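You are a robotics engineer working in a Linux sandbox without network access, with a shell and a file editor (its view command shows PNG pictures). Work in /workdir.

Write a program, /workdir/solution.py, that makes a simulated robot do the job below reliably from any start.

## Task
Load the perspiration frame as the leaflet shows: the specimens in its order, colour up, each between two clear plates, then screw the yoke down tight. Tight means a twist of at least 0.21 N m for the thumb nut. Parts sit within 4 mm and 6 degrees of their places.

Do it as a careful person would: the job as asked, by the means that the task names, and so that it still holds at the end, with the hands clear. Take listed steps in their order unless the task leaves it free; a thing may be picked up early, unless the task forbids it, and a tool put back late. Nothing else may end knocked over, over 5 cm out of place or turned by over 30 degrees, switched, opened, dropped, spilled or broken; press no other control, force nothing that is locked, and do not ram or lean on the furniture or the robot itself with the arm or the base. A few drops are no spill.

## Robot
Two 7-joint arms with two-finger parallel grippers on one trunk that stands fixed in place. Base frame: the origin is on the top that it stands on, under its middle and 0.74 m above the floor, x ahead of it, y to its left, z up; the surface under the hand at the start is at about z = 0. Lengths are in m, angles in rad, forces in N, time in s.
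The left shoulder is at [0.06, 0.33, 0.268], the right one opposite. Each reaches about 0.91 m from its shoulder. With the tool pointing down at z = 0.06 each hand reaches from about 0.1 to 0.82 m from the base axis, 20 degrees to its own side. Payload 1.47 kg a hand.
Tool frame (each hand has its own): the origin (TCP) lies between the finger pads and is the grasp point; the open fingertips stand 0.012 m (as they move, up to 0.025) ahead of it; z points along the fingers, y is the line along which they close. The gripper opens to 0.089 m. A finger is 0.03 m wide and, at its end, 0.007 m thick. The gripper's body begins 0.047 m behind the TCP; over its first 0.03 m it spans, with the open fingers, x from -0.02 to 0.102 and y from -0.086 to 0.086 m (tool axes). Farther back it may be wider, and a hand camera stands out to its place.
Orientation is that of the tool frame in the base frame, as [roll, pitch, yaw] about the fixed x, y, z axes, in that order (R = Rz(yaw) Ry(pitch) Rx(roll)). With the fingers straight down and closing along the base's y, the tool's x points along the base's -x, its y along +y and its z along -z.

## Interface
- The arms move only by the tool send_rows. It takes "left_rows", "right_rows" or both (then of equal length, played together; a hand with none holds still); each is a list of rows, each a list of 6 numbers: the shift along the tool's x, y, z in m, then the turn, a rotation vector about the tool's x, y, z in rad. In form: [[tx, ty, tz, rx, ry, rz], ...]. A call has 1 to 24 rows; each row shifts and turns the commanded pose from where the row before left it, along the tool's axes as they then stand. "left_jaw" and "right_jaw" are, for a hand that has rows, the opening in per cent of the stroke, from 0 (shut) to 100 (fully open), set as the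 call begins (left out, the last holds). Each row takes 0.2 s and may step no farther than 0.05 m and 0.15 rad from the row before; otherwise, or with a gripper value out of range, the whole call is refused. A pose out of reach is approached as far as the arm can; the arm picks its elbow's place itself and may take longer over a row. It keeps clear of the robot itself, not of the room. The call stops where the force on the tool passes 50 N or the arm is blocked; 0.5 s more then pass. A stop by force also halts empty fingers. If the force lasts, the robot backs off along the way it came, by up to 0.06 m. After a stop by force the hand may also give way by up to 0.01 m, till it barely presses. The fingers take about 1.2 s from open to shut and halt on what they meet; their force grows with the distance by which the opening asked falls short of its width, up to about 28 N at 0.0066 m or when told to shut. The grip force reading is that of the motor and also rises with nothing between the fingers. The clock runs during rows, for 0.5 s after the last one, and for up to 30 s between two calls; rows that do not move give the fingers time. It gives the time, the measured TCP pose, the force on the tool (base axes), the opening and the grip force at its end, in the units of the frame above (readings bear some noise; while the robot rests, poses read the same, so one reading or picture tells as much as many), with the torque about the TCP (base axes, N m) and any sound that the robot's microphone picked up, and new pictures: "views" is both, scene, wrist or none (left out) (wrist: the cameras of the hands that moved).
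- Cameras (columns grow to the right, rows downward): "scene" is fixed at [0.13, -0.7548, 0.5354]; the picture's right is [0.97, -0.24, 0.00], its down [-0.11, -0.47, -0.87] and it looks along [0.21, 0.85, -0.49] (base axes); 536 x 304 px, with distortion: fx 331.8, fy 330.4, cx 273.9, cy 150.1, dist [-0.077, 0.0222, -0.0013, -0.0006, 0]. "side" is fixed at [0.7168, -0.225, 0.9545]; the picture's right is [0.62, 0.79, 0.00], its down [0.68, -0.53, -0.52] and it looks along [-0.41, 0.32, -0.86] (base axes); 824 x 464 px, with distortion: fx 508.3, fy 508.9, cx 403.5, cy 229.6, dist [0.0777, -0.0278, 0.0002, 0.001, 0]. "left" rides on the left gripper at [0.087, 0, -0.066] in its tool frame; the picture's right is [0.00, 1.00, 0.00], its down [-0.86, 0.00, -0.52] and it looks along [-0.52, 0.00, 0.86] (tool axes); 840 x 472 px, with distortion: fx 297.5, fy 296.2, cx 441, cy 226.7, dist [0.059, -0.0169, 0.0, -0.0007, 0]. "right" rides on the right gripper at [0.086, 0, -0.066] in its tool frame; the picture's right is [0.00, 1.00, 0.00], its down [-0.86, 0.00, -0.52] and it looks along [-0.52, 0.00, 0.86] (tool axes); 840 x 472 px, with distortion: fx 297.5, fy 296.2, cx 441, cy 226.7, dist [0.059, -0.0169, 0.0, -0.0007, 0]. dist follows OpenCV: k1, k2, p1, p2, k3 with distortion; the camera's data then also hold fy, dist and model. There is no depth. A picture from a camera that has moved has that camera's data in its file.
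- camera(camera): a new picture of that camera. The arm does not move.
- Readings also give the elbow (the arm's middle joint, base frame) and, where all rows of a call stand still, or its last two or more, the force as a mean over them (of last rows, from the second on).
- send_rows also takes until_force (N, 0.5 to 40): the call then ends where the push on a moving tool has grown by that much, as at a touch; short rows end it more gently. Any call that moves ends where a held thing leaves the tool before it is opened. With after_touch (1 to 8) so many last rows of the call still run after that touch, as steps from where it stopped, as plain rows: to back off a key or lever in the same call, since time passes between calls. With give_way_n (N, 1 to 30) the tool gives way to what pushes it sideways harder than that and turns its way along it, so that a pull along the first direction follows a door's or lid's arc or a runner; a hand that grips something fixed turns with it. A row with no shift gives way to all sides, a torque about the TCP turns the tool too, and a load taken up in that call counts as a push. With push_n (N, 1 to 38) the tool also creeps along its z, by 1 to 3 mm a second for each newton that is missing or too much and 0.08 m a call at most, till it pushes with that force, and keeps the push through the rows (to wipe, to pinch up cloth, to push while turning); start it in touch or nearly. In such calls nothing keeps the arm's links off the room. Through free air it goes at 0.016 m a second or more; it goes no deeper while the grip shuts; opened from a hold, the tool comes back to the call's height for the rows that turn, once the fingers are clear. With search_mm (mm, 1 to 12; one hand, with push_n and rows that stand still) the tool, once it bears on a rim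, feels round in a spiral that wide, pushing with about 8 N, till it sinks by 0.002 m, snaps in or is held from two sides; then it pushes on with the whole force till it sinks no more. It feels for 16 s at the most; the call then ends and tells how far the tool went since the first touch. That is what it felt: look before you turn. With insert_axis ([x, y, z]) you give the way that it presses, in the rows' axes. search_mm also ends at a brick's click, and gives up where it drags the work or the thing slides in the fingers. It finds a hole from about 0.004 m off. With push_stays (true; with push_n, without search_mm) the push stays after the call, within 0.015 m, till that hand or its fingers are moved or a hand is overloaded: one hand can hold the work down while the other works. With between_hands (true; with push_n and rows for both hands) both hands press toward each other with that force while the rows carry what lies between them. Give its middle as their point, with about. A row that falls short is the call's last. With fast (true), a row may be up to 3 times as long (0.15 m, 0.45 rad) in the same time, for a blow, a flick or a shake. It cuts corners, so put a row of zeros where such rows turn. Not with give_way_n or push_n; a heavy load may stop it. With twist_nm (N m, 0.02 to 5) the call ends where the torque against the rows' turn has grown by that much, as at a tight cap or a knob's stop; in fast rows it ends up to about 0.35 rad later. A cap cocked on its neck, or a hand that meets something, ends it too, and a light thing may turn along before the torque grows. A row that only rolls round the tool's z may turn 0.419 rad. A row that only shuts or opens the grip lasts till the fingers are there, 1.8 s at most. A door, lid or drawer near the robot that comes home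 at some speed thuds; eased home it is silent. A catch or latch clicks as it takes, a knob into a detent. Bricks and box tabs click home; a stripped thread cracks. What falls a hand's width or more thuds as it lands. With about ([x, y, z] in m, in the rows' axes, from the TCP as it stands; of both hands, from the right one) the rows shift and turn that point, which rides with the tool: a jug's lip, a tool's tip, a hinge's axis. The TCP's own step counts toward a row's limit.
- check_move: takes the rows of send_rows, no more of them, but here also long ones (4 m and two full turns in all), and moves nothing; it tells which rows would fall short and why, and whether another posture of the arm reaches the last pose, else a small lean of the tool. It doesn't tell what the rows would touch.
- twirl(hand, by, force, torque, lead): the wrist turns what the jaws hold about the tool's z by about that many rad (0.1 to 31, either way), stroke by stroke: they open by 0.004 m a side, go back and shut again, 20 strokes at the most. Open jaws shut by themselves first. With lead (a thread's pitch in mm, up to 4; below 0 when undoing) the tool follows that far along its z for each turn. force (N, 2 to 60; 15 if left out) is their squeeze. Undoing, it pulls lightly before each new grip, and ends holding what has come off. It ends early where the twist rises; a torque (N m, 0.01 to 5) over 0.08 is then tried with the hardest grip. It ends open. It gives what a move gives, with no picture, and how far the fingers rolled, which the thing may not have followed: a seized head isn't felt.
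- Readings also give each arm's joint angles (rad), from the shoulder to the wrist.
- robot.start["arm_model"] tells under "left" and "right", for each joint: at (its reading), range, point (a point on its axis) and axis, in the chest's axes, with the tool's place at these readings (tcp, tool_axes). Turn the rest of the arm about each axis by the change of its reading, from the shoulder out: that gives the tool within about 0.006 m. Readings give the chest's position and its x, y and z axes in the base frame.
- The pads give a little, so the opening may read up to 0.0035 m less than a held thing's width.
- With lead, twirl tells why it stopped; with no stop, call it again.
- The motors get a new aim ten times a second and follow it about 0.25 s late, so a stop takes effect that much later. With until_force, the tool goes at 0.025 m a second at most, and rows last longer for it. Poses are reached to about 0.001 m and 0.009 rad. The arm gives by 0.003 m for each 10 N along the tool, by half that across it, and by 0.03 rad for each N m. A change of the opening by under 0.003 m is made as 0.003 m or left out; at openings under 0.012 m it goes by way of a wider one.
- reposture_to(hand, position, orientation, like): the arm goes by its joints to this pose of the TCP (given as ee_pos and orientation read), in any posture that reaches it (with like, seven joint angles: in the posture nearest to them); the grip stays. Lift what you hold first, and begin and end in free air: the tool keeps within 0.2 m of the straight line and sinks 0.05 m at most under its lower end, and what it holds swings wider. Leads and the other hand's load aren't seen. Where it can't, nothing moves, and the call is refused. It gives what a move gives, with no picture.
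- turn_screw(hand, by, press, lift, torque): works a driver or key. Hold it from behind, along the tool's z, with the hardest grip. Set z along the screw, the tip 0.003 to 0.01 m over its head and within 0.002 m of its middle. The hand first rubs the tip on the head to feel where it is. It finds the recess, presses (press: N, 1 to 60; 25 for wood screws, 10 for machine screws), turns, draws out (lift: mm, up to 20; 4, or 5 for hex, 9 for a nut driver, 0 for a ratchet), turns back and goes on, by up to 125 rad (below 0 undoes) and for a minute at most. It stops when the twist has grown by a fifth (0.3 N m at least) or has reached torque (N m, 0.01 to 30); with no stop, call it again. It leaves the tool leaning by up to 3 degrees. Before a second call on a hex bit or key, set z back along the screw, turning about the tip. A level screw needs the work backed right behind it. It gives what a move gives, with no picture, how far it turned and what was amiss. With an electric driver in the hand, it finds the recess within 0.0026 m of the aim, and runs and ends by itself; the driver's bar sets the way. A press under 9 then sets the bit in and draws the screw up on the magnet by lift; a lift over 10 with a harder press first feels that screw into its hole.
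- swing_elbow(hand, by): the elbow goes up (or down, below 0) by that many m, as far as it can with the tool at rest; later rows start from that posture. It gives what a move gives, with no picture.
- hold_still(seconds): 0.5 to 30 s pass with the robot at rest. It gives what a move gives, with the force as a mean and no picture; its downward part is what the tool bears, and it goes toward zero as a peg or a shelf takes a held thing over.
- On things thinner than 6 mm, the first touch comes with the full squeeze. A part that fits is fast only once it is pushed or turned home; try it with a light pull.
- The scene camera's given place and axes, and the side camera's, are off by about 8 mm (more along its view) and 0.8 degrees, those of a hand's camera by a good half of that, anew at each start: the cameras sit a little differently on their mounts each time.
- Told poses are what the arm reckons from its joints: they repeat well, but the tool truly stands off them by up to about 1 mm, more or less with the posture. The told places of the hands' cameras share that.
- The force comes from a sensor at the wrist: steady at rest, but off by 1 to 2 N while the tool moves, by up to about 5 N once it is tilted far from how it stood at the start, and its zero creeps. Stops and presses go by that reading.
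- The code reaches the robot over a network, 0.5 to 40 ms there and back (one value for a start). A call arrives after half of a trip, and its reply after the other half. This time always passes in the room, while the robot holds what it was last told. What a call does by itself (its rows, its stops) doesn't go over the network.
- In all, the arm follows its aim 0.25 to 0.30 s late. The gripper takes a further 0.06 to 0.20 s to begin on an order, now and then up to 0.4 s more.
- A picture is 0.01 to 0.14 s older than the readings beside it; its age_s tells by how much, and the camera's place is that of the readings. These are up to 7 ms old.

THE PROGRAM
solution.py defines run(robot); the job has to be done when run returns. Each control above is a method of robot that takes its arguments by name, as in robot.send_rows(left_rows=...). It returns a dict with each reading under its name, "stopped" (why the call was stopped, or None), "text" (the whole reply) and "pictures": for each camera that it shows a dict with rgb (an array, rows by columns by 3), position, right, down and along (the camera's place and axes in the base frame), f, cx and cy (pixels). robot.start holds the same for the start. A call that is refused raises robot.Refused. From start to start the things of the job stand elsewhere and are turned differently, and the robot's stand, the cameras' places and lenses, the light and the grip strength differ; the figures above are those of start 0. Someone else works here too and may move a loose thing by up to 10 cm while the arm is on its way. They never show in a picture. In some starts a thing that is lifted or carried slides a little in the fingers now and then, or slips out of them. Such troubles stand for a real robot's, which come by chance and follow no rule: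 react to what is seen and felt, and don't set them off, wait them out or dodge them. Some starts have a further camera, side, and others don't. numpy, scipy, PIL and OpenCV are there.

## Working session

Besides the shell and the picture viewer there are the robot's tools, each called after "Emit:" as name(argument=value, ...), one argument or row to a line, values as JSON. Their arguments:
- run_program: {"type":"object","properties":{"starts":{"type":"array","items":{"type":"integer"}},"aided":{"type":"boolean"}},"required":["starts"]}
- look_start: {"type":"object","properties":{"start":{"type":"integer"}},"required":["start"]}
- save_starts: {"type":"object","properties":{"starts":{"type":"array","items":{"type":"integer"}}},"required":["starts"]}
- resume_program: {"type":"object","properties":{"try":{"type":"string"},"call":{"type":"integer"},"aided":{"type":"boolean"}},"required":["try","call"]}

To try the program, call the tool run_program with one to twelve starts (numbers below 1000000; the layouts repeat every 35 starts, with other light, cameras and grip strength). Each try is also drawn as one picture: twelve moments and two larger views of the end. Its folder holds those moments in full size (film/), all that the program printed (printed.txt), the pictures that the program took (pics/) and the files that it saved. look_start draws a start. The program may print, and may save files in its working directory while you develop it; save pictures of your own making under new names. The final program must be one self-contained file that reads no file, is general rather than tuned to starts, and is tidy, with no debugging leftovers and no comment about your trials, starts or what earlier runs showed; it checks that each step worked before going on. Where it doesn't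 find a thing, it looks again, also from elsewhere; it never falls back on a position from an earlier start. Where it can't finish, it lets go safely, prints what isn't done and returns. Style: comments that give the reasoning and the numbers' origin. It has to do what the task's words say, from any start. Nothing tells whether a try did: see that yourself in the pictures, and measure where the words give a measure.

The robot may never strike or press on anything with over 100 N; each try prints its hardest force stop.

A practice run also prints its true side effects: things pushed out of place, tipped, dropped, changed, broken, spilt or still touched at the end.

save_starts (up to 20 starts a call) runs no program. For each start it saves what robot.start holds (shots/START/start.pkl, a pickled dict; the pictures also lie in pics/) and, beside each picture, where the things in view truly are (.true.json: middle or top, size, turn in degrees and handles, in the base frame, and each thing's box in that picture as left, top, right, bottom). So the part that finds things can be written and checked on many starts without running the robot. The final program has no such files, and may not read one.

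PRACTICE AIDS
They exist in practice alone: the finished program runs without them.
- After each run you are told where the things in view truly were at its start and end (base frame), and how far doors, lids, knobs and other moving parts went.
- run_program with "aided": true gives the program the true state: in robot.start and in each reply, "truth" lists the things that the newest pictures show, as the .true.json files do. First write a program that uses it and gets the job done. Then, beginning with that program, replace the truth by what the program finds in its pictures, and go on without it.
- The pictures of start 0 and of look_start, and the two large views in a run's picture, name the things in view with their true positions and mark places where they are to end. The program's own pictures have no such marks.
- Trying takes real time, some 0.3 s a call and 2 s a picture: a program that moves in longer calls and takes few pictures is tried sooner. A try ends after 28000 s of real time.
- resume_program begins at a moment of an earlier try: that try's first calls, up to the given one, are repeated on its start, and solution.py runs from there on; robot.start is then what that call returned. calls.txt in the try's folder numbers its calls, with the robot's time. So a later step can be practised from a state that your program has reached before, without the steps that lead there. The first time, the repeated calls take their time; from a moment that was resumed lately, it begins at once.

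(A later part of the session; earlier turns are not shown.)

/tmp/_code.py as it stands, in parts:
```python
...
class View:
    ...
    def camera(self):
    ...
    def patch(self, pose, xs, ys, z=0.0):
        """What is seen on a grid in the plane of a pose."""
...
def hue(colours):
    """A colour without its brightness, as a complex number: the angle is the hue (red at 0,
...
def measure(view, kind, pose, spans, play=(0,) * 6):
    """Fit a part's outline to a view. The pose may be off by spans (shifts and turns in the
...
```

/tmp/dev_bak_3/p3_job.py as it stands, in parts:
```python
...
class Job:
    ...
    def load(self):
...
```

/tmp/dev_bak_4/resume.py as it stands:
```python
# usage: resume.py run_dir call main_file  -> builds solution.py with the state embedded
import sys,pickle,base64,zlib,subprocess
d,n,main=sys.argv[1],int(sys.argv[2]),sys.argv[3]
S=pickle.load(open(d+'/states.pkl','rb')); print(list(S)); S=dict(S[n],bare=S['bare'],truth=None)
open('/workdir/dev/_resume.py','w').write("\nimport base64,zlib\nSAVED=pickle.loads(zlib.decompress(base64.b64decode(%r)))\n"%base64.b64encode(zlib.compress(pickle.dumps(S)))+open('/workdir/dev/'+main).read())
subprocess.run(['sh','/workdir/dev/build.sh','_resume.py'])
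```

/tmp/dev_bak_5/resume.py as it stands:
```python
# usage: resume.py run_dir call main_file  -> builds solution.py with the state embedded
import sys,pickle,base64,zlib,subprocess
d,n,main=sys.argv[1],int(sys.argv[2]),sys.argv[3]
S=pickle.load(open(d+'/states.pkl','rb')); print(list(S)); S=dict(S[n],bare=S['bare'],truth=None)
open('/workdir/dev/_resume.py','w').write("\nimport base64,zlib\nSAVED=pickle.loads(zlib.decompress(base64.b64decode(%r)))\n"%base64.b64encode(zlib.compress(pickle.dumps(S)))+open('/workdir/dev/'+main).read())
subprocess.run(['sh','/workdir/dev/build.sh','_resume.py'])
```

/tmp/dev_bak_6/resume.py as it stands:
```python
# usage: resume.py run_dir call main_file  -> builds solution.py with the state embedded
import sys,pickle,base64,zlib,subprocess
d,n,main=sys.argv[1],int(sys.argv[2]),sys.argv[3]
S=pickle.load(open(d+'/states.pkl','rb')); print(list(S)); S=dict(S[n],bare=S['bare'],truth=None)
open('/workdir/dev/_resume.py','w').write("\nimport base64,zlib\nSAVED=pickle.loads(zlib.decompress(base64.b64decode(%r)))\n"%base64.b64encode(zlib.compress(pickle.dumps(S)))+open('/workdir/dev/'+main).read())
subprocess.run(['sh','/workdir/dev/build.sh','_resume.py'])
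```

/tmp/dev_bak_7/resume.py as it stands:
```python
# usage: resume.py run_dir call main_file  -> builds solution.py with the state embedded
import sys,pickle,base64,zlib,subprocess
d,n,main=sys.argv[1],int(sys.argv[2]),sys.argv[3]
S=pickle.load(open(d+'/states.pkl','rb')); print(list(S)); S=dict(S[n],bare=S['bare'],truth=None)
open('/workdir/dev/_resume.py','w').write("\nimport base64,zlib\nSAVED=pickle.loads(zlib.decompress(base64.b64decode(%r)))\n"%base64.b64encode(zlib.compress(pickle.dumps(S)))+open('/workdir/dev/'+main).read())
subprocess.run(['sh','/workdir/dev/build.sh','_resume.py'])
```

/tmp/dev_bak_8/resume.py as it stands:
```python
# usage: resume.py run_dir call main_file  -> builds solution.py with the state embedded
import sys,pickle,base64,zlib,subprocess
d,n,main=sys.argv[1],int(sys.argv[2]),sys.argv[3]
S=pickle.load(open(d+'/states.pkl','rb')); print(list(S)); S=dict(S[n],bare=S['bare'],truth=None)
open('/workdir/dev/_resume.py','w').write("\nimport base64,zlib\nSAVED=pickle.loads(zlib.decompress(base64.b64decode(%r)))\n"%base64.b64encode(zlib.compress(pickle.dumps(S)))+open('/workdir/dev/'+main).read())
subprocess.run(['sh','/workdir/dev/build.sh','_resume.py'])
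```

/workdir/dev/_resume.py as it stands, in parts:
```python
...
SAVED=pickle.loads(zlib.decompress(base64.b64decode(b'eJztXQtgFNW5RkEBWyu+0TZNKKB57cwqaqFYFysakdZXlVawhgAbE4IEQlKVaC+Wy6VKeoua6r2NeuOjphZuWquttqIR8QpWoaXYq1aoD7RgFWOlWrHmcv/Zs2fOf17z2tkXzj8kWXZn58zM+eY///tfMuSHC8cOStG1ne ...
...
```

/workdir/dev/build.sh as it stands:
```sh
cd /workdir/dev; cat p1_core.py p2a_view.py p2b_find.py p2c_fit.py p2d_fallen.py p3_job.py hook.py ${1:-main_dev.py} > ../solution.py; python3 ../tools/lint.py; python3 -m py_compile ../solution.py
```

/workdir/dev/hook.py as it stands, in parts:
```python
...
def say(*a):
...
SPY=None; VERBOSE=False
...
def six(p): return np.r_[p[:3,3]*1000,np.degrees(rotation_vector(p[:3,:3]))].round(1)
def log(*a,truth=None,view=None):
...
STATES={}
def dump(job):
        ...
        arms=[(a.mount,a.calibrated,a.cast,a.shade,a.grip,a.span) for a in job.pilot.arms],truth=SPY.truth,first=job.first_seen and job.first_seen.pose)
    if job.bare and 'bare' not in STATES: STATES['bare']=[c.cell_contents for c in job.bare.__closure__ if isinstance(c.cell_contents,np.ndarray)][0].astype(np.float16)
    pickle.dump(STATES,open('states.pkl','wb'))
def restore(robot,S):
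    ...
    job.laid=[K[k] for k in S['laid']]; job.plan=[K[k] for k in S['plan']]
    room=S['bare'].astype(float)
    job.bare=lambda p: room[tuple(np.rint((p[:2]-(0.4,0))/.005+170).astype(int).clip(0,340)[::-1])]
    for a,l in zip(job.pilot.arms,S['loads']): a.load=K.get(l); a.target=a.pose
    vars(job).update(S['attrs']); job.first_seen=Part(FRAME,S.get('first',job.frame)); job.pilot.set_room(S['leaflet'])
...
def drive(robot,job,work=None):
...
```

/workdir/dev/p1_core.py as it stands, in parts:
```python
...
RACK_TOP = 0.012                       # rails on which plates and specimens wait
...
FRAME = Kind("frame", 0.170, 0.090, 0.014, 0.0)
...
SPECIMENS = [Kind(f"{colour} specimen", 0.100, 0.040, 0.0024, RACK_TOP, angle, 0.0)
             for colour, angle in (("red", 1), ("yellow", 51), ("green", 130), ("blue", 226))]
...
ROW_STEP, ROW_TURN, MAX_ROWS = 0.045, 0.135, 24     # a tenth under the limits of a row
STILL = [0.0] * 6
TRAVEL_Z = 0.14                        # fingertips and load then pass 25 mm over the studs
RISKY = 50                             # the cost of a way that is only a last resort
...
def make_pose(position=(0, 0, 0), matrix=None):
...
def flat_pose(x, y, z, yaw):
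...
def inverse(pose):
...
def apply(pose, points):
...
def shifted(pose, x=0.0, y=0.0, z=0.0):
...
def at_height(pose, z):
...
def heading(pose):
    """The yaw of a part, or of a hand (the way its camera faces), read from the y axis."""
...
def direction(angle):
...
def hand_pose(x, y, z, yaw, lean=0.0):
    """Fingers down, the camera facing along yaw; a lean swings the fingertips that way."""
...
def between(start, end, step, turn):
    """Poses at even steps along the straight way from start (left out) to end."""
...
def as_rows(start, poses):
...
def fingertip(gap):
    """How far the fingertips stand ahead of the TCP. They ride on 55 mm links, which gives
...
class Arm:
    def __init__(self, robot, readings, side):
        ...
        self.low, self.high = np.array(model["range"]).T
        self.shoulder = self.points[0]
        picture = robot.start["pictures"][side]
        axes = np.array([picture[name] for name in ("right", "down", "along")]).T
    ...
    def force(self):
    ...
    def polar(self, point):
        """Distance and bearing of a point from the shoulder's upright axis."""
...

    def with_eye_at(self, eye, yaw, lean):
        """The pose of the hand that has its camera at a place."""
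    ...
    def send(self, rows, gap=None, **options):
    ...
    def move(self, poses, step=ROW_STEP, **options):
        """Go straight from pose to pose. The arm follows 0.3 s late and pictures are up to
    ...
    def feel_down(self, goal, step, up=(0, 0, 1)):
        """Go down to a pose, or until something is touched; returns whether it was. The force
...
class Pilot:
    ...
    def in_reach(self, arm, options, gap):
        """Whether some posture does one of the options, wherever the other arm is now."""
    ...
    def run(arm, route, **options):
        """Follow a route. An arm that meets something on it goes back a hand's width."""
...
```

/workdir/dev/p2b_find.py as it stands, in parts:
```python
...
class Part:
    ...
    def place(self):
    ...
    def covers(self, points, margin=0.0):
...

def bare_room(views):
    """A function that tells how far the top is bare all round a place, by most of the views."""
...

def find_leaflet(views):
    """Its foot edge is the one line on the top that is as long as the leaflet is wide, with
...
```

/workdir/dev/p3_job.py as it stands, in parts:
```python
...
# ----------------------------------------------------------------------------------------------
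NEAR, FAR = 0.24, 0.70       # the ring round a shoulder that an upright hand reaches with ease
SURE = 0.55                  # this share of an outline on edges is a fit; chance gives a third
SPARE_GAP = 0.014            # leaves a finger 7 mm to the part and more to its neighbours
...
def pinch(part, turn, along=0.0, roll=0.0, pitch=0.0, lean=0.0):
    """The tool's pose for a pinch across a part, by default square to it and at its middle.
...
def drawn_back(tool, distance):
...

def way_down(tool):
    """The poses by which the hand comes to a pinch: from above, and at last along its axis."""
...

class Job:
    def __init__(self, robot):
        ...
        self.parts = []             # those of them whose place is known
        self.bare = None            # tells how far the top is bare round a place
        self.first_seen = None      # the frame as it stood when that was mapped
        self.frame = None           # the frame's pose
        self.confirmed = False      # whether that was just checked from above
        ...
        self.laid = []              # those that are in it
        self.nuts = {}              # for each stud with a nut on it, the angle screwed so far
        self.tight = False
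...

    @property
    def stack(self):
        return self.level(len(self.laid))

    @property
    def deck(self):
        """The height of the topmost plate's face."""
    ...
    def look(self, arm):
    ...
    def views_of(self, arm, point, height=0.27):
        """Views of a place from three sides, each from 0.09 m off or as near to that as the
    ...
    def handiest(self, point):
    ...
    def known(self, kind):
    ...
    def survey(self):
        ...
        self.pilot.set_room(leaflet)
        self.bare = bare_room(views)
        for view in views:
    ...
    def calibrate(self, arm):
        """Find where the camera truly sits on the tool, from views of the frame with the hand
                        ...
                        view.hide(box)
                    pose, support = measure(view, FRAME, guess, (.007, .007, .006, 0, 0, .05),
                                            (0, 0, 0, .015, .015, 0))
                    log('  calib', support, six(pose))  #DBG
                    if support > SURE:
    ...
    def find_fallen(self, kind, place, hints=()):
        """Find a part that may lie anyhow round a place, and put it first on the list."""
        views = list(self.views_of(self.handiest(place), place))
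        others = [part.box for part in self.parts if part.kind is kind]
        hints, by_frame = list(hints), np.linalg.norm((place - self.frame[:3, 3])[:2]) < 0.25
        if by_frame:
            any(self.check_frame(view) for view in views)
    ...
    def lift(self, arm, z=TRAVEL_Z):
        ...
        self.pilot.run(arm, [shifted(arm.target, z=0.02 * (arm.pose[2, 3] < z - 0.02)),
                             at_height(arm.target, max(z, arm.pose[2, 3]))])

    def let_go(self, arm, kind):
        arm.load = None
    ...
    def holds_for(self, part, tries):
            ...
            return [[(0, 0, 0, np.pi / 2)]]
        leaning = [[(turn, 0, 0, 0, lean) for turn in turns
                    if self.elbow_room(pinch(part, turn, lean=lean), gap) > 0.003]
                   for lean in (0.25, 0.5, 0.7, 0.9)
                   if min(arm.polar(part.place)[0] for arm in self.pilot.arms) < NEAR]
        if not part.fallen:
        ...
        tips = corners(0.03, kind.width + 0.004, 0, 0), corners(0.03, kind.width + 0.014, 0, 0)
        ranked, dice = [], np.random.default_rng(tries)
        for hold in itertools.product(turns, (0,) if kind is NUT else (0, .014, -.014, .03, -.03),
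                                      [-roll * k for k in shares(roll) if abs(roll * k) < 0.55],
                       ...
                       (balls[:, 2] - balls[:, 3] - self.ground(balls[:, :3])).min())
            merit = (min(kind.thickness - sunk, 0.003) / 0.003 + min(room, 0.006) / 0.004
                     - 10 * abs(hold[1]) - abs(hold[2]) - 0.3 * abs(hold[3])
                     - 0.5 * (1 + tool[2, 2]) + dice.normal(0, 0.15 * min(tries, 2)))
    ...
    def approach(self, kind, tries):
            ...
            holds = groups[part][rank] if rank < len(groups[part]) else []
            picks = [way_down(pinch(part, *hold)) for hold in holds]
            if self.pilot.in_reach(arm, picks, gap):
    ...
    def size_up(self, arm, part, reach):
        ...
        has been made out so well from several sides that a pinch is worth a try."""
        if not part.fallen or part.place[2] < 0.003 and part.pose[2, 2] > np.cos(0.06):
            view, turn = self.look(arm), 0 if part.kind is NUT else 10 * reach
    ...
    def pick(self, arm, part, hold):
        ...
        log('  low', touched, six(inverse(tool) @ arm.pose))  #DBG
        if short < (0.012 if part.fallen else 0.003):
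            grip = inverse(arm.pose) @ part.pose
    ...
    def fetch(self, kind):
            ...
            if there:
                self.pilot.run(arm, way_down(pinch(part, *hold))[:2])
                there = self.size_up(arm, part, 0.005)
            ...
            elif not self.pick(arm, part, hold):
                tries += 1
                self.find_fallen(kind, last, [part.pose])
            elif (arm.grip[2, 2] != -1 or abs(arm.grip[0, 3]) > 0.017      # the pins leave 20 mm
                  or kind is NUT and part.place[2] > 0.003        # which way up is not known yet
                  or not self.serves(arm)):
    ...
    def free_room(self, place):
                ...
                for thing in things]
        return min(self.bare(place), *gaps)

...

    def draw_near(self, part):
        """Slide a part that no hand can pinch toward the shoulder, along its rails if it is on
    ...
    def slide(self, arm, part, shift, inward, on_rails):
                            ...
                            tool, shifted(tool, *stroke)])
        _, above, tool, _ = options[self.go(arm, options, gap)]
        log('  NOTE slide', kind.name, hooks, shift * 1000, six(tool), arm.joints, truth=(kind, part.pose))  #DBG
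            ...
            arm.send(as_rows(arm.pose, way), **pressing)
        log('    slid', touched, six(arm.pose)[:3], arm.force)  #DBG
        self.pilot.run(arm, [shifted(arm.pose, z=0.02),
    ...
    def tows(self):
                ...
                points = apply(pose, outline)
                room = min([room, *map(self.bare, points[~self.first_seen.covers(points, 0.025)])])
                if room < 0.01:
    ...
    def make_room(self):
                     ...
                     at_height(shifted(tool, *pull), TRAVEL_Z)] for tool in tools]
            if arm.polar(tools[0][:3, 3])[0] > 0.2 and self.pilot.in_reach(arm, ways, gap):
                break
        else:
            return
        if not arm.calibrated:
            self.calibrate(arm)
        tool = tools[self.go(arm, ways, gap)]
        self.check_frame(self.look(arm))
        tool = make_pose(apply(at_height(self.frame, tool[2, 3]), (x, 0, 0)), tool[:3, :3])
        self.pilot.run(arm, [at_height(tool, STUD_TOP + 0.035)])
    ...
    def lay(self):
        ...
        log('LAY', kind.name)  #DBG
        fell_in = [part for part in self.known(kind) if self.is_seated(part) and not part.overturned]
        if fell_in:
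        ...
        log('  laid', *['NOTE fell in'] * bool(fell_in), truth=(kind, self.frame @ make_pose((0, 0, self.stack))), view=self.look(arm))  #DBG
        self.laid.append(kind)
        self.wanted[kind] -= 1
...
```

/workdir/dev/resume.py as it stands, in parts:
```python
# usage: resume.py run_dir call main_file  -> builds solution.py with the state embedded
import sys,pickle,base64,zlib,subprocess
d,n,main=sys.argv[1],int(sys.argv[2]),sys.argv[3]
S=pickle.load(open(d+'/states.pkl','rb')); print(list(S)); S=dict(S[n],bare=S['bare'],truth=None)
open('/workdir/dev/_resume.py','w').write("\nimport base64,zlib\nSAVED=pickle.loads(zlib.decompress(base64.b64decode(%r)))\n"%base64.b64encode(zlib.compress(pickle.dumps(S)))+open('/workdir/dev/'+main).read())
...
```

```bash
cd /workdir; PYTHONPATH=tools python3 - <<'E'
from sub import *
# --- map of the top
cut('p2b_find.py','def bare_room(views):','def find_leaflet(views):','''class Top:
    """Where the top is bare, by what most of the latest views of each place say."""

    def __init__(self):
        self.step, self.corner = 0.003, np.array([-0.45, -0.85])
        self.bare = np.zeros((567, 567), np.uint8)      # a square of 1.7 m, with y down its rows
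        self.rooms = np.zeros(self.bare.shape)

    def cells(self, points):
        cells = np.rint((points[..., :2] - self.corner) / self.step).astype(int)
        return tuple(cells.clip(0, len(self.bare) - 1).T[::-1])

    def update(self, views, middle, reach):
        """Map a square anew. Bare top is grey, and within 40 % of its usual brightness."""
        rows, columns = (np.arange(*ends) for ends in self.cells(middle[:2] + np.array([[-reach], [reach]])))
        layers = []
        for view in views:
            colours, free = view.patch(make_pose((*self.corner, 0)), self.step * columns, self.step * rows)
            odd = (np.abs(hue(colours)) > 0.1) | (np.abs(colours.mean(-1) - view.arm.shade) > 0.38)
            layers.append(np.ma.array(odd, mask=~free))
        square = np.ix_(rows, columns)
        self.bare[square] = (np.ma.stack(layers).mean(0) < 0.6).filled(self.bare[square])
        self.rooms = self.step * cv2.distanceTransform(self.bare, cv2.DIST_L2, 5)

    def room(self, points):
        """How far the top is bare all round a place, or round each of a row of them."""
        return self.rooms[self.cells(points)]


''')
sub('p3_job.py',"        self.bare = None            # tells how far the top is bare round a place\n        self.first_seen = None      # the frame as it stood when that was mapped\n",
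"        self.top = Top()\n        self.first_seen = None      # the frame as it stood when the top was first mapped\n")
sub('p3_job.py',"self.bare = bare_room(views)","self.top.update(views, np.zeros(3), 1.3)")
sub('p3_job.py',"return min(self.bare(place), *gaps)","return min(self.top.room(place), *gaps)")
sub('p3_job.py',"room = min([room, *map(self.bare, points[~self.first_seen.covers(points, 0.025)])])",
"room = self.top.room(points[~self.first_seen.covers(points, 0.025)]).min(initial=room)")
sub('p3_job.py',"""        views = list(self.views_of(self.handiest(place), place))
        others =""","""        views = list(self.views_of(self.handiest(place), place))
        if len(views) > 1:
            self.top.update(views, place, 0.2)
        others =""")
sub('hook.py',"if job.bare and 'bare' not in STATES: STATES['bare']=[c.cell_contents for c in job.bare.__closure__ if isinstance(c.cell_contents,np.ndarray)][0].astype(np.float16)",
"STATES['bare']=np.packbits(job.top.bare)")
cut('hook.py',"    room=S['bare'].astype(float)","    for a,l in zip(job.pilot.arms,S['loads'])","""    b=S['bare']; job.top.bare=np.unpackbits(b)[:567*567].reshape(567,567) if b.ndim==1 else cv2.resize((b>0).astype(np.uint8),(567,567),interpolation=0)
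    job.top.rooms=.003*cv2.distanceTransform(job.top.bare,cv2.DIST_L2,5)
""")
# --- calibration
sub('p3_job.py',"""                    pose, support = measure(view, FRAME, guess, (.007, .007, .006, 0, 0, .05),
                                            (0, 0, 0, .015, .015, 0))
""","""                    # Along its line of sight, the camera may be 20 mm from its told place.
                    sight = (view.camera - guess)[:3, 3] / view.camera[2, 3]
                    pose, support = max((measure(view, FRAME, shifted(guess, *rise * sight),
                                                 (.007, .007, .006, 0, 0, .05), (0, 0, 0, .015, .015, 0))
                                         for rise in (0, 0.012, -0.012, 0.024, -0.024)),
                                        key=lambda fit: fit[1])
""")
# --- reach
sub('p3_job.py',"NEAR, FAR = 0.24, 0.70       # the ring round a shoulder that an upright hand reaches with ease\n","")
sub('p1_core.py',"TRAVEL_Z = 0.14  ","NEAR, FAR = 0.24, 0.70                 # the ring round a shoulder that an upright hand works in\nTRAVEL_Z = 0.14  ")
sub('p1_core.py',"""        self.shoulder = self.points[0]
""","""        self.low[3] = 0.45          # with a straighter elbow the arm is slow, and falls short
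        self.shoulder = self.points[0]
""")
sub('p1_core.py',"""    def with_eye_at(self, eye, yaw, lean):""","""    def over(self, pose, z):
        """A pose at a height over another, drawn in where the wrist can't be that far out."""
        radius, bearing = self.polar(apply(pose, (0, 0, -0.25)))
        return at_height(shifted(pose, *min(0, FAR - 0.01 - radius) * direction(bearing)), z)

    def with_eye_at(self, eye, yaw, lean):""")
cut('p3_job.py',"def way_down(tool):","class Job:",'''def way_down(arm, tool):
    """The poses by which the hand comes to a pinch: from above, and at last along its axis."""
    near = drawn_back(tool, 0.03)
    return [arm.over(near, max(TRAVEL_Z, tool[2, 3] + 0.07)), near, tool]


''')
sub('p3_job.py',"picks = [way_down(pinch(part, *hold)) for hold in holds]","picks = [way_down(arm, pinch(part, *hold)) for hold in holds]")
sub('p3_job.py',"way_down(pinch(part, *hold))[:2]","way_down(arm, pinch(part, *hold))[:2]")
sub('p3_job.py',"""                             at_height(arm.target, max(z, arm.pose[2, 3]))])

    def let_go""","""                             arm.over(arm.target, max(z, arm.pose[2, 3]))])

    def let_go""")
sub('p3_job.py',"""        order is shuffled a little. Close to a column, only a lean makes room for the wrist.\"\"\"""",
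"""        order is shuffled a little. Close to a column, only a lean makes room for the wrist, and
        far out on the top it adds to the reach.\"\"\"""")
sub('p3_job.py',"""        leaning = [[(turn, 0, 0, 0, lean) for turn in turns""","""        radius = min(arm.polar(part.place)[0] for arm in self.pilot.arms)
        leaning = [[(turn, 0, 0, 0, lean) for turn in turns""")
sub('p3_job.py',"if min(arm.polar(part.place)[0] for arm in self.pilot.arms) < NEAR]","if radius < NEAR or radius > FAR and part.place[2] < RACK_TOP - 0.003]")
# --- fingers beside clutter
sub('p3_job.py',"""        ranked, dice = [], np.random.default_rng(tries)
""","""        landing = np.array(list(itertools.product((-0.012, 0, 0.012), np.outer(
            (1, -1), (gap / 2 + 0.001, gap / 2 + 0.006)).flat, [fingertip(gap)])))
        ranked, dice = [], np.random.default_rng(tries)
""")
sub('p3_job.py',"""            merit = (min(kind.thickness - sunk, 0.003) / 0.003 + min(room, 0.006) / 0.004
""","""            spots = apply(shifted(tool, z=sunk), landing)       # a rail may be in the fingers' way
            blocked = ((self.top.room(spots) == 0) & (spots[:, 2] < RACK_TOP)).mean()
            merit = (min(kind.thickness - sunk, 0.003) / 0.003 + min(room, 0.006) / 0.004
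""")
sub('p3_job.py',"- 10 * abs(hold[1]) - abs(hold[2]) - 0.3 * abs(hold[3])","- 4 * blocked - 10 * abs(hold[1]) - abs(hold[2]) - 0.3 * abs(hold[3])")
sub('p3_job.py',"""        if short < (0.012 if part.fallen else 0.003):""","""        if short < (0.003 if not part.fallen else 0.004 if part.lies_flat else 0.012):""")
sub('p3_job.py',"if not part.fallen or part.place[2] < 0.003 and part.pose[2, 2] > np.cos(0.06):","if not part.fallen or part.lies_flat:")
sub('p2b_find.py',"""    @property
    def box(self):""","""    @property
    def lies_flat(self):
        return self.place[2] < 0.003 and self.pose[2, 2] > np.cos(0.06)

    @property
    def box(self):""")
sub('p3_job.py',"""                tries += 1
                self.find_fallen(kind, last, [part.pose])
""","""                tries += 1
                if self.find_fallen(kind, last, [part.pose]):
                    self.pull_clear(self.parts[0])
""")
# --- dragging
cut('p3_job.py',"        _, above, tool, _ = options[self.go(arm, options, gap)]","        log('    slid'",'''        _, above, tool, goal = options[self.go(arm, options, gap)]
        log('  NOTE slide', kind.name, hooks, shift * 1000, six(tool), arm.joints, truth=(kind, part.pose))  #DBG
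        if hooks:
            self.pilot.run(arm, [above])
            arm.feel_down(tool, 0.002)
            # Leaning fingers would wedge the part down on the rails and drag the rack along, so
            # they rise a little in each short push, and back off after it.
            for pose in between(arm.pose, shifted(arm.pose, *stroke), 0.005, ROW_TURN):
                push, back = shifted(pose, z=0.0012), shifted(pose, *(-0.003 * ahead))
                arm.move([push, push, back], until_force=8)
        else:
            self.drag(arm, tool, goal)
''')
sub('p3_job.py',"log('    slid', touched, six","log('    slid', six")
sub('p3_job.py',"""    def draw_near(self, part):""",'''    # ---- sliding

    def drag(self, arm, tool, goal):
        """Press the fingertips on a part with 4 N, which takes a second, and take it along. A
        leaning hand's sensor reads up to 5 N off, so what it reads in free air is added."""
        self.pilot.run(arm, [shifted(tool, z=0.018)])
        push = float(np.clip(4 + arm.force[2], 1, 12))
        if arm.feel_down(shifted(tool, z=-0.006), 0.002):
            way = between(arm.pose, at_height(goal, arm.pose[2, 3]), 0.004, 0.04)
            arm.send([STILL] * 6 + as_rows(arm.pose, way) + [STILL], push_n=push,
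                     insert_axis=(-tool[2, :3]).tolist())
        log('    dragged', six(inverse(goal) @ arm.pose), arm.force)  #DBG

    def shove(self, part, goal):
        """Drag a part to a level pose, with upright fingers on its middle. Returns the arm."""
        arm, gap = self.handiest(part.place), max(0.012, part.kind.width - 0.022)
        middle = apply(part.pose, (0, 0, part.kind.thickness)) + (0, 0, fingertip(gap))
        motion = at_height(goal, 0) @ inverse(flat_pose(*part.place[:2], 0, heading(part.pose)))
        tools = [hand_pose(*middle, heading(part.pose) + turn) for turn in (0, np.pi, 1.57, -1.57)]
        ways = [[arm.over(tool, TRAVEL_Z), tool, motion @ tool] for tool in tools
                if min(self.elbow_room(tool, gap), self.elbow_room(motion @ tool, gap)) > 0]
        log('  NOTE shove', part.kind.name, six(inverse(part.pose) @ goal), len(ways))  #DBG
        self.drag(arm, *ways[self.go(arm, ways, gap)][1:])
        self.parts.remove(part)
        self.lift(arm)
        return arm

    def pull_clear(self, part):
        """Drag a fallen part from what it leans on or lies against, if there is a way over bare
        top to where the fingers have 25 mm round it."""
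        frame, steps = Part(FRAME, self.frame), np.arange(-0.17, 0.17, 0.003)
        spots = part.place + list(itertools.product(steps, steps, [0]))
        things = spots[(self.top.room(spots) == 0) & ~part.covers(spots, 0.006) | frame.covers(spots)]
        things = things[np.linalg.norm(things - part.place, axis=1) < 0.17]

        def hindrance(shift):
            swept = np.any([part.covers(things - share * shift) for share in (0.3, 0.6, 1)], axis=0)
            strain = min(self.strain(arm, part.place + shift) for arm in self.pilot.arms)
            return (3 * (swept & ~part.covers(things)).sum() + part.covers(things - shift, 0.025).sum()
                    + 400 * np.linalg.norm(shift) + 30 * strain)

        shift = min((np.r_[length * direction(way), 0] for length in (0, 0.02, 0.035, 0.05, 0.07)
                     for way in np.arange(16) * np.pi / 8), key=hindrance)
        log('  NOTE pull clear', shift * 1000, round(hindrance(0 * shift)), round(hindrance(shift)))  #DBG
        if shift.any() and not frame.covers(part.place) and part.pose[2, 2] > np.cos(0.5):
            with contextlib.suppress(NoWay):
                goal = flat_pose(*(part.place + shift)[:2], 0, heading(part.pose))
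                self.shove(part, goal)
                self.find_fallen(part.kind, goal[:3, 3], [goal])

    def draw_near(self, part):''')
cut('p3_job.py',"        fell_in = [part for part in self.known(kind)","        self.laid.append(kind)",'''        fell_in = [part for part in self.known(kind) if not part.overturned
                   and self.is_seated(part, 0.015) and part.pose[2, 2] > np.cos(0.08)]
        if fell_in and self.is_seated(fell_in[0]):
            self.parts.remove(fell_in[0])
            arm = self.handiest(self.frame[:3, 3])
        elif fell_in and kind in SPECIMENS and self.shoves < 2:
            # Near the plate's edge it is hard to pinch, but it slides with ease.
            turn = np.pi * (fell_in[0].pose[:3, 0] @ self.frame[:3, 0] < 0)
            self.shoves += 1
            arm = self.shove(fell_in[0], self.frame @ flat_pose(0, 0, 0, turn))
        else:
            arm, self.shoves = self.fetch(kind), 0
            self.seat(arm)
        log('  laid', *['NOTE fell in'] * bool(fell_in), truth=(kind, self.frame @ make_pose((0, 0, self.stack))), view=self.look(arm))  #DBG
''')
sub('p3_job.py',"        self.nuts = {}    ","        self.shoves = 0             # how often the last of them has been slid toward its place\n        self.nuts = {}    ")
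cut('p3_job.py',"            if arm.polar(tools[0][:3, 3])[0] > 0.2 and self.pilot.in_reach","        self.check_frame(self.look(arm))\n        tool = make_pose",'''            if arm.polar(tools[0][:3, 3])[0] > 0.2 and self.pilot.in_reach(arm, ways, gap):
                if not arm.calibrated:
                    self.calibrate(arm)
                with contextlib.suppress(NoWay):
                    tool = tools[self.go(arm, ways, gap)]
                    break
        else:
            return
''')
E
sh dev/build.sh; python3 - <<'E'
import pickle
for r in ('040_start73','040_start39'): print(list(pickle.load(open('/workdir/runs/'+r+'/states.pkl','rb'))))
E
```

```text
[19, 'bare', 24, 55, 66, 78, 97, 115, 135, 155, 177, 199, 220, 241, 261, 284, 308, 330, 351, 373, 394, 415, 437, 459, 480, 502, 527, 549, 571, 593, 615, 637, 659, 681, 705, 727, 752, 774, 796, 818, 840, 862, 883, 905, 928, 949, 973, 994, 1016, 1040, 1062, 1084, 1105, 1127, 1150, 1172, 1196, 1218, 1240, 1263, 1285, 1307, 1328, 1349, 1392, 1413]
[19, 'bare', 29, 84, 111, 126, 162, 174, 189, 250, 261, 272, 292, 311, 331, 351, 416, 439, 462, 495, 516, 528, 548, 568, 588, 608, 617, 629, 661, 677, 688, 690, 734, 748, 784, 820, 894, 906, 918, 965, 989, 1000, 1020, 1050, 1100, 1139, 1172, 1191, 1204, 1216]  File "<stdin>", line 67
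    """A pose at a height over another, drawn in where the wrist can't be that far out."""
                                                                    ^
SyntaxError: unterminated string literal (detected at line 67)
```

```bash
d=$(ls -td /tmp/bash_jobs.*/* | sed -n 2p); ls -la $d; grep -l "class Top" -r /tmp/bash_jobs.* 2>/dev/null | head
```

```text
total 176
drwxr-xr-x  10 agent agent   4096 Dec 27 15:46 .
drwxr-xr-x  22 root  root    4096 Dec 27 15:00 ..
drwxr-xr-x   2 agent agent   4096 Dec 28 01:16 __pycache__
drwxr-xr-x   2 agent agent   4096 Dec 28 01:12 dev
drwxr-xr-x   2 agent agent   4096 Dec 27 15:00 pics
drwxr-xr-x 119 agent agent   4096 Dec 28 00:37 runs
drwxr-xr-x  37 agent agent   4096 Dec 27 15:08 shots
-rw-r--r--   1 agent agent 131963 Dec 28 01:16 solution.py
drwxr-xr-x   3 agent agent   4096 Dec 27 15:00 start0
drwxr-xr-x   2 agent agent   4096 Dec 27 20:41 tools
drwxr-xr-x   2 agent agent   4096 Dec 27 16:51 view
```

```bash
cd /workdir; cat > /tmp/e1.py <<'E'
from sub import *
cut('p2b_find.py','def bare_room(views):','def find_leaflet(views):','''class Top:
    """Where the top is bare, by what most of the latest views of each place say."""

    def __init__(self):
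        self.step, self.corner = 0.003, np.array([-0.45, -0.85])
        self.bare = np.zeros((567, 567), np.uint8)      # a square of 1.7 m, with y down its rows
        self.rooms = np.zeros(self.bare.shape)

    def cells(self, points):
        cells = np.rint((points[..., :2] - self.corner) / self.step).astype(int)
        return tuple(cells.clip(0, len(self.bare) - 1).T[::-1])

    def update(self, views, middle, reach):
        """Map a square anew. Bare top is grey, and within 40 % of its usual brightness."""
        ends = self.cells(np.array([middle - reach, middle + reach]))
        (rows, columns), layers = (np.arange(*pair) for pair in ends), []
        for view in views:
            colours, free = view.patch(make_pose((*self.corner, 0)), self.step * columns,
                                       self.step * rows)
            odd = (np.abs(hue(colours)) > 0.1) | (np.abs(colours.mean(-1) - view.arm.shade) > 0.38)
            layers.append(np.ma.array(odd, mask=~free))
        square, votes = np.ix_(rows, columns), np.ma.stack(layers).mean(0)
        self.bare[square] = np.where(np.ma.getmaskarray(votes), self.bare[square], votes < 0.6)
        self.rooms = self.step * cv2.distanceTransform(self.bare, cv2.DIST_L2, 5)

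    def room(self, points):
        """How far the top is bare all round a place, or round each of a row of them."""
        return self.rooms[self.cells(points)]


''')
sub('p3_job.py',"        self.bare = None            # tells how far the top is bare round a place\n        self.first_seen = None      # the frame as it stood when that was mapped\n",
"        self.top = Top()\n        self.first_seen = None      # the frame as it stood when the top was first mapped\n")
sub('p3_job.py',"self.bare = bare_room(views)","self.top.update(views, np.zeros(3), 1.3)")
sub('p3_job.py',"return min(self.bare(place), *gaps)","return min(self.top.room(place), *gaps)")
sub('p3_job.py',"room = min([room, *map(self.bare, points[~self.first_seen.covers(points, 0.025)])])",
"room = self.top.room(points[~self.first_seen.covers(points, 0.025)]).min(initial=room)")
sub('p3_job.py',"""        views = list(self.views_of(self.handiest(place), place))
        others =""","""        views = list(self.views_of(self.handiest(place), place))
        if len(views) > 1:
            self.top.update(views, place, 0.2)
        others =""")
sub('hook.py',"if job.bare and 'bare' not in STATES: STATES['bare']=[c.cell_contents for c in job.bare.__closure__ if isinstance(c.cell_contents,np.ndarray)][0].astype(np.float16)",
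"STATES[SPY.n]['bare']=np.packbits(job.top.bare)")
sub('resume.py',"S=dict(S[n],bare=S['bare'],truth=None)","S=dict(S[n],bare=S[n].get('bare',S.get('bare')),truth=None)")
cut('hook.py',"    room=S['bare'].astype(float)","    for a,l in zip(job.pilot.arms,S['loads'])","""    b=S['bare']; job.top.bare=np.unpackbits(b)[:567*567].reshape(567,567) if b.ndim==1 else cv2.resize((b>0).astype(np.uint8),(567,567),interpolation=0)
    job.top.rooms=.003*cv2.distanceTransform(job.top.bare,cv2.DIST_L2,5)
""")
sub('p3_job.py',"""                    pose, support = measure(view, FRAME, guess, (.007, .007, .006, 0, 0, .05),
                                            (0, 0, 0, .015, .015, 0))
""","""                    # Along its line of sight, the camera may be 20 mm from its told place.
                    sight = (view.camera - guess)[:3, 3] / view.camera[2, 3]
                    fits = [measure(view, FRAME, shifted(guess, *rise * sight),
                                    (.007, .007, .006, 0, 0, .05), (0, 0, 0, .015, .015, 0))
                            for rise in (0, 0.012, -0.012, 0.024, -0.024)]
                    pose, support = max(fits, key=lambda fit: fit[1])
""")
sub('p3_job.py',"NEAR, FAR = 0.24, 0.70       # the ring round a shoulder that an upright hand reaches with ease\n","")
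sub('p1_core.py',"TRAVEL_Z = 0.14  ","NEAR, FAR = 0.24, 0.70                 # the ring round a shoulder that an upright hand works in\nTRAVEL_Z = 0.14  ")
sub('p1_core.py',"""        self.shoulder = self.points[0]
""","""        self.low[3] = 0.45          # with a straighter elbow the arm is slow, and falls short
        self.shoulder = self.points[0]
""")
sub('p1_core.py',"""    def with_eye_at(self, eye, yaw, lean):""",'''    def over(self, pose, z):
        """A pose at a height over another, drawn in where the wrist can't be that far out."""
        radius, bearing = self.polar(apply(pose, (0, 0, -0.25)))
        return at_height(shifted(pose, *min(0, FAR - 0.01 - radius) * direction(bearing)), z)

    def with_eye_at(self, eye, yaw, lean):''')
cut('p3_job.py',"def way_down(tool):","class Job:",'''def way_down(arm, tool):
    """The poses by which the hand comes to a pinch: from above, and at last along its axis."""
    near = drawn_back(tool, 0.03)
    return [arm.over(near, max(TRAVEL_Z, tool[2, 3] + 0.07)), near, tool]


''')
sub('p3_job.py',"picks = [way_down(pinch(part, *hold)) for hold in holds]","picks = [way_down(arm, pinch(part, *hold)) for hold in holds]")
sub('p3_job.py',"way_down(pinch(part, *hold))[:2]","way_down(arm, pinch(part, *hold))[:2]")
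sub('p3_job.py',"""                             at_height(arm.target, max(z, arm.pose[2, 3]))])

    def let_go""","""                             arm.over(arm.target, max(z, arm.pose[2, 3]))])

    def let_go""")
sub('p3_job.py',"only a lean makes room for the wrist.","only a lean makes room for the wrist, and\n        far out on the top it adds to the reach.")
sub('p3_job.py',"""        leaning = [[(turn, 0, 0, 0, lean) for turn in turns""","""        radius = min(arm.polar(part.place)[0] for arm in self.pilot.arms)
        leaning = [[(turn, 0, 0, 0, lean) for turn in turns""")
sub('p3_job.py',"if min(arm.polar(part.place)[0] for arm in self.pilot.arms) < NEAR]","if radius < NEAR or radius > FAR and part.place[2] < RACK_TOP - 0.003]")
sub('p3_job.py',"""        ranked, dice = [], np.random.default_rng(tries)
""","""        landing = [(x, side * (gap / 2 + y), fingertip(gap))
                   for x in (-0.012, 0, 0.012) for y in (0.001, 0.006) for side in (1, -1)]
        ranked, dice = [], np.random.default_rng(tries)
""")
sub('p3_job.py',"""            merit = (min(kind.thickness - sunk, 0.003) / 0.003 + min(room, 0.006) / 0.004
""","""            spots = apply(shifted(tool, z=sunk), landing)       # a rail may be in the fingers' way
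            blocked = ((self.top.room(spots) == 0) & (spots[:, 2] < RACK_TOP)).mean()
            merit = (min(kind.thickness - sunk, 0.003) / 0.003 + min(room, 0.006) / 0.004
""")
sub('p3_job.py',"- 10 * abs(hold[1]) - abs(hold[2]) - 0.3 * abs(hold[3])","- 4 * blocked - 10 * abs(hold[1]) - abs(hold[2]) - 0.3 * abs(hold[3])")
sub('p3_job.py',"""        if short < (0.012 if part.fallen else 0.003):""","""        if short < (0.003 if not part.fallen else 0.004 if part.lies_flat else 0.012):""")
sub('p3_job.py',"if not part.fallen or part.place[2] < 0.003 and part.pose[2, 2] > np.cos(0.06):","if not part.fallen or part.lies_flat:")
sub('p2b_find.py',"""    @property
    def box(self):""","""    @property
    def lies_flat(self):
        return self.place[2] < 0.003 and self.pose[2, 2] > np.cos(0.06)

    @property
    def box(self):""")
sub('p3_job.py',"""                tries += 1
                self.find_fallen(kind, last, [part.pose])
""","""                tries += 1
                if self.find_fallen(kind, last, [part.pose]):
                    self.pull_clear(self.parts[0])
""")
cut('p3_job.py',"        _, above, tool, _ = options[self.go(arm, options, gap)]","        log('    slid'",'''        _, above, tool, goal = options[self.go(arm, options, gap)]
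        log('  NOTE slide', kind.name, hooks, shift * 1000, six(tool), arm.joints, truth=(kind, part.pose))  #DBG
        if hooks:
            self.pilot.run(arm, [above])
            arm.feel_down(tool, 0.002)
            # Leaning fingers would wedge the part down on the rails and drag the rack along, so
            # they rise a little in each short push, and back off after it.
            for pose in between(arm.pose, shifted(arm.pose, *stroke), 0.005, ROW_TURN):
                push, back = shifted(pose, z=0.0012), shifted(pose, *(-0.003 * ahead))
                arm.move([push, push, back], until_force=8)
        else:
            self.drag(arm, tool, goal)
''')
sub('p3_job.py',"log('    slid', touched, six","log('    slid', six")
sub('p3_job.py',"""    def draw_near(self, part):""",'''    # ---- sliding

    def drag(self, arm, tool, goal):
        """Press the fingertips on a part with 4 N, which takes a second, and take it along. A
        leaning hand's sensor reads up to 5 N off, so what it reads in free air is added."""
        self.pilot.run(arm, [shifted(tool, z=0.018)])
        push = float(np.clip(4 + arm.force[2], 1, 12))
        if arm.feel_down(shifted(tool, z=-0.006), 0.002):
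            way = between(arm.pose, at_height(goal, arm.pose[2, 3]), 0.004, 0.04)
            arm.send([STILL] * 6 + as_rows(arm.pose, way) + [STILL], push_n=push,
                     insert_axis=(-tool[2, :3]).tolist())
        log('    dragged', six(inverse(goal) @ arm.pose), arm.force)  #DBG

    def shove(self, part, goal):
        """Drag a part to a level pose, with upright fingers on its middle. Returns the arm."""
        arm, gap = self.handiest(part.place), max(0.012, part.kind.width - 0.022)
        middle = apply(part.pose, (0, 0, part.kind.thickness)) + (0, 0, fingertip(gap))
        motion = at_height(goal, 0) @ inverse(flat_pose(*part.place[:2], 0, heading(part.pose)))
        tools = [hand_pose(*middle, heading(part.pose) + turn) for turn in (0, np.pi, 1.57, -1.57)]
        ways = [[arm.over(tool, TRAVEL_Z), tool, motion @ tool] for tool in tools
                if min(self.elbow_room(tool, gap), self.elbow_room(motion @ tool, gap)) > 0]
        log('  NOTE shove', part.kind.name, six(inverse(part.pose) @ goal), len(ways))  #DBG
        self.drag(arm, *ways[self.go(arm, ways, gap)][1:])
        self.parts.remove(part)
        self.lift(arm)
        return arm

    def pull_clear(self, part):
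        """Drag a fallen part from what it leans on or lies against, if there is a way over bare
        top to where the fingers have 25 mm round it."""
        frame, steps = Part(FRAME, self.frame), np.arange(-0.17, 0.17, 0.003)
        spots = part.place + list(itertools.product(steps, steps, [0]))
        things = spots[(self.top.room(spots) == 0) & ~part.covers(spots, 0.006) | frame.covers(spots)]
        beside = things[~part.covers(things)]

        def hindrance(shift):
            swept = np.any([part.covers(beside - share * shift) for share in (0.3, 0.6, 1)], axis=0)
            strain = min(self.strain(arm, part.place + shift) for arm in self.pilot.arms)
            return (3 * swept.sum() + part.covers(things - shift, 0.025).sum()
                    + 400 * np.linalg.norm(shift) + 30 * strain)

        shift = min((np.r_[length * direction(way), 0] for length in (0, 0.02, 0.035, 0.05, 0.07)
                     for way in np.arange(16) * np.pi / 8), key=hindrance)
        log('  NOTE pull clear', shift * 1000, round(hindrance(0 * shift)), round(hindrance(shift)))  #DBG
        if shift.any() and not frame.covers(part.place) and part.pose[2, 2] > np.cos(0.5):
            with contextlib.suppress(NoWay):
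                goal = flat_pose(*(part.place + shift)[:2], 0, heading(part.pose))
                self.shove(part, goal)
                self.find_fallen(part.kind, goal[:3, 3], [goal])

    def draw_near(self, part):''')
cut('p3_job.py',"        fell_in = [part for part in self.known(kind)","        self.laid.append(kind)",'''        fell_in = [part for part in self.known(kind) if not part.overturned
                   and self.is_seated(part, 0.015) and part.pose[2, 2] > np.cos(0.08)]
        if fell_in and self.is_seated(fell_in[0]):
            self.parts.remove(fell_in[0])
            arm = self.handiest(self.frame[:3, 3])
        elif fell_in and kind in SPECIMENS and self.shoves < 2:
            # Near the plate's edge it is hard to pinch, but it slides with ease.
            turn = np.pi * (fell_in[0].pose[:3, 0] @ self.frame[:3, 0] < 0)
            self.shoves += 1
            arm = self.shove(fell_in[0], self.frame @ flat_pose(0, 0, 0, turn))
        else:
            arm, self.shoves = self.fetch(kind), 0
            self.seat(arm)
        log('  laid', *['NOTE fell in'] * bool(fell_in), truth=(kind, self.frame @ make_pose((0, 0, self.stack))), view=self.look(arm))  #DBG
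''')
sub('p3_job.py',"        self.nuts = {}    ","        self.shoves = 0             # how often the last of them has been slid toward its place\n        self.nuts = {}    ")
cut('p3_job.py',"            if arm.polar(tools[0][:3, 3])[0] > 0.2 and self.pilot.in_reach","        self.check_frame(self.look(arm))\n        tool = make_pose",'''            if arm.polar(tools[0][:3, 3])[0] > 0.2 and self.pilot.in_reach(arm, ways, gap):
                if not arm.calibrated:
                    self.calibrate(arm)
                with contextlib.suppress(NoWay):
                    tool = tools[self.go(arm, ways, gap)]
                    break
        else:
            return
''')
E
PYTHONPATH=tools python3 /tmp/e1.py && sh dev/build.sh && cat > dev/r9.py <<'E'

def run(robot):
    spy,job=restore(robot,SAVED)
    def work():
        p=job.parts.pop(0)
        job.find_fallen(p.kind,p.place,[p.pose])
        n=len(job.laid)
        while len(job.laid)<=n: job.step()
    drive(spy,job,work)
E
python3 dev/resume.py runs/040_start73 78 r9.py | tail -1 | cut -c1-100
```

```text
[19, 'bare', 24, 55, 66, 78, 97, 115, 135, 155, 177, 199, 220, 241, 261, 284, 308, 330, 351, 373, 39
```

Emit:
resume_program(
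  try="040_start73",
  call=78,
  aided=true,
)

```text
start 73: the program ran to its end; ended at 223 s after 56 calls; force stops 0; side effects: none; picture: runs/041_start73/film.png
truly, at the start (base frame, m): frame base middle [0.28, -0.232, 0.045], turned -180.0 degrees; acrylic plate middle [0.178, -0.001, 0.015], turned -5.0 degrees; webbing specimen middle [0.251, -0.529, 0.013], turned 15.0 degrees; acrylic plate middle [0.185, 0.089, 0.015], turned -5.0 degrees; webbing specimen middle [0.214, -0.388, 0.013], turned 15.0 degrees; acrylic plate middle [0.193, 0.178, 0.015], turned -5.0 degrees; webbing specimen middle [0.269, -0.6, 0.013], turned 15.0 degrees; acrylic plate middle [0.44, 0.122, 0.015], turned -9.0 degrees; webbing specimen middle [0.233, -0.458, 0.013], turned 15.0 degrees; acrylic plate middle [0.454, 0.211, 0.015], turned -9.0 degrees; pressure plate middle [0.426, 0.034, 0.023], turned -9.0 degrees; yoke bar middle [0.447, -0.242, 0.004], turned 100.0 degrees; thumb nut middle [0.403, -0.491, 0.008], turned -144.0 degrees; thumb nut middle [0.23, -0.089, 0.008], turned -85.0 degrees; plate rest middle [0.44, 0.122, 0.006], turned -99.0 degrees; plate rest middle [0.242, -0.494, 0.006], turned -75.0 degrees
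truly, at the end (base frame, m): frame base middle [0.296, -0.209, 0.045], turned 164.0 degrees; acrylic plate middle [0.178, -0.001, 0.015], turned -5.0 degrees; webbing specimen middle [0.251, -0.529, 0.013], turned 15.0 degrees; acrylic plate middle [0.185, 0.089, 0.015], turned -5.0 degrees; webbing specimen middle [0.214, -0.388, 0.013], turned 15.0 degrees; acrylic plate middle [0.193, 0.178, 0.015], turned -5.0 degrees; webbing specimen middle [0.269, -0.6, 0.013], turned 15.0 degrees; acrylic plate middle [0.363, -0.02, 0.01], turned -31.0 degrees; webbing specimen middle [0.233, -0.458, 0.013], turned 15.0 degrees; acrylic plate middle [0.296, -0.209, 0.017], turned -17.0 degrees; pressure plate middle [0.426, 0.034, 0.023], turned -9.0 degrees; yoke bar middle [0.447, -0.242, 0.004], turned 100.0 degrees; thumb nut middle [0.403, -0.491, 0.008], turned -144.0 degrees; thumb nut middle [0.23, -0.089, 0.008], turned -85.0 degrees; plate rest middle [0.242, -0.494, 0.006], turned -75.0 degrees
DONE
real 40
```

```bash
cd /workdir; cat > dev/r9.tpl <<'E'

def run(robot):
    spy,job=restore(robot,SAVED)
    def work():
        kind=job.plan[len(job.laid)]
        job.find_fallen(kind,np.array(PLACE))
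        n=len(job.laid)
        while len(job.laid)<=n: job.step()
    drive(spy,job,work)
E
cat > tools/res.sh <<'E'
# res.sh RUN KEY "x,y,z"
cd /workdir; sed "s/PLACE/[$3]/" dev/r9.tpl > dev/r9.py; python3 dev/resume.py runs/$1 $2 r9.py | tail -n +2
E
sh tools/res.sh 040_start73 78 .363,-.02,0
```

```text
(no output)
```

Emit:
resume_program(
  try="040_start73",
  call=78,
  aided=true,
)

```text
start 73: the program ran to its end; ended at 379 s after 137 calls; force stops 0; side effects: none; picture: runs/042_start73/film.png
truly, at the start (base frame, m): frame base middle [0.28, -0.232, 0.045], turned -180.0 degrees; acrylic plate middle [0.178, -0.001, 0.015], turned -5.0 degrees; webbing specimen middle [0.251, -0.529, 0.013], turned 15.0 degrees; acrylic plate middle [0.185, 0.089, 0.015], turned -5.0 degrees; webbing specimen middle [0.214, -0.388, 0.013], turned 15.0 degrees; acrylic plate middle [0.193, 0.178, 0.015], turned -5.0 degrees; webbing specimen middle [0.269, -0.6, 0.013], turned 15.0 degrees; acrylic plate middle [0.44, 0.122, 0.015], turned -9.0 degrees; webbing specimen middle [0.233, -0.458, 0.013], turned 15.0 degrees; acrylic plate middle [0.454, 0.211, 0.015], turned -9.0 degrees; pressure plate middle [0.426, 0.034, 0.023], turned -9.0 degrees; yoke bar middle [0.447, -0.242, 0.004], turned 100.0 degrees; thumb nut middle [0.403, -0.491, 0.008], turned -144.0 degrees; thumb nut middle [0.23, -0.089, 0.008], turned -85.0 degrees; plate rest middle [0.44, 0.122, 0.006], turned -99.0 degrees; plate rest middle [0.242, -0.494, 0.006], turned -75.0 degrees
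truly, at the end (base frame, m): frame base middle [0.296, -0.209, 0.045], turned 164.0 degrees; acrylic plate middle [0.178, -0.001, 0.015], turned -5.0 degrees; webbing specimen middle [0.251, -0.529, 0.013], turned 15.0 degrees; acrylic plate middle [0.185, 0.089, 0.015], turned -5.0 degrees; webbing specimen middle [0.214, -0.388, 0.013], turned 15.0 degrees; acrylic plate middle [0.193, 0.178, 0.015], turned -5.0 degrees; webbing specimen middle [0.269, -0.6, 0.013], turned 15.0 degrees; acrylic plate middle [0.587, 0.186, 0.003], turned -48.0 degrees; webbing specimen middle [0.233, -0.458, 0.013], turned 15.0 degrees; acrylic plate middle [0.454, 0.211, 0.015], turned -9.0 degrees; pressure plate middle [0.427, 0.033, 0.023], turned -8.0 degrees; thumb nut middle [0.403, -0.491, 0.008], turned -144.0 degrees; thumb nut middle [0.23, -0.089, 0.008], turned -85.0 degrees; plate rest middle [0.242, -0.494, 0.006], turned -75.0 degrees
TROUBLE the clear plate has slipped out of the fingers
real 123
```

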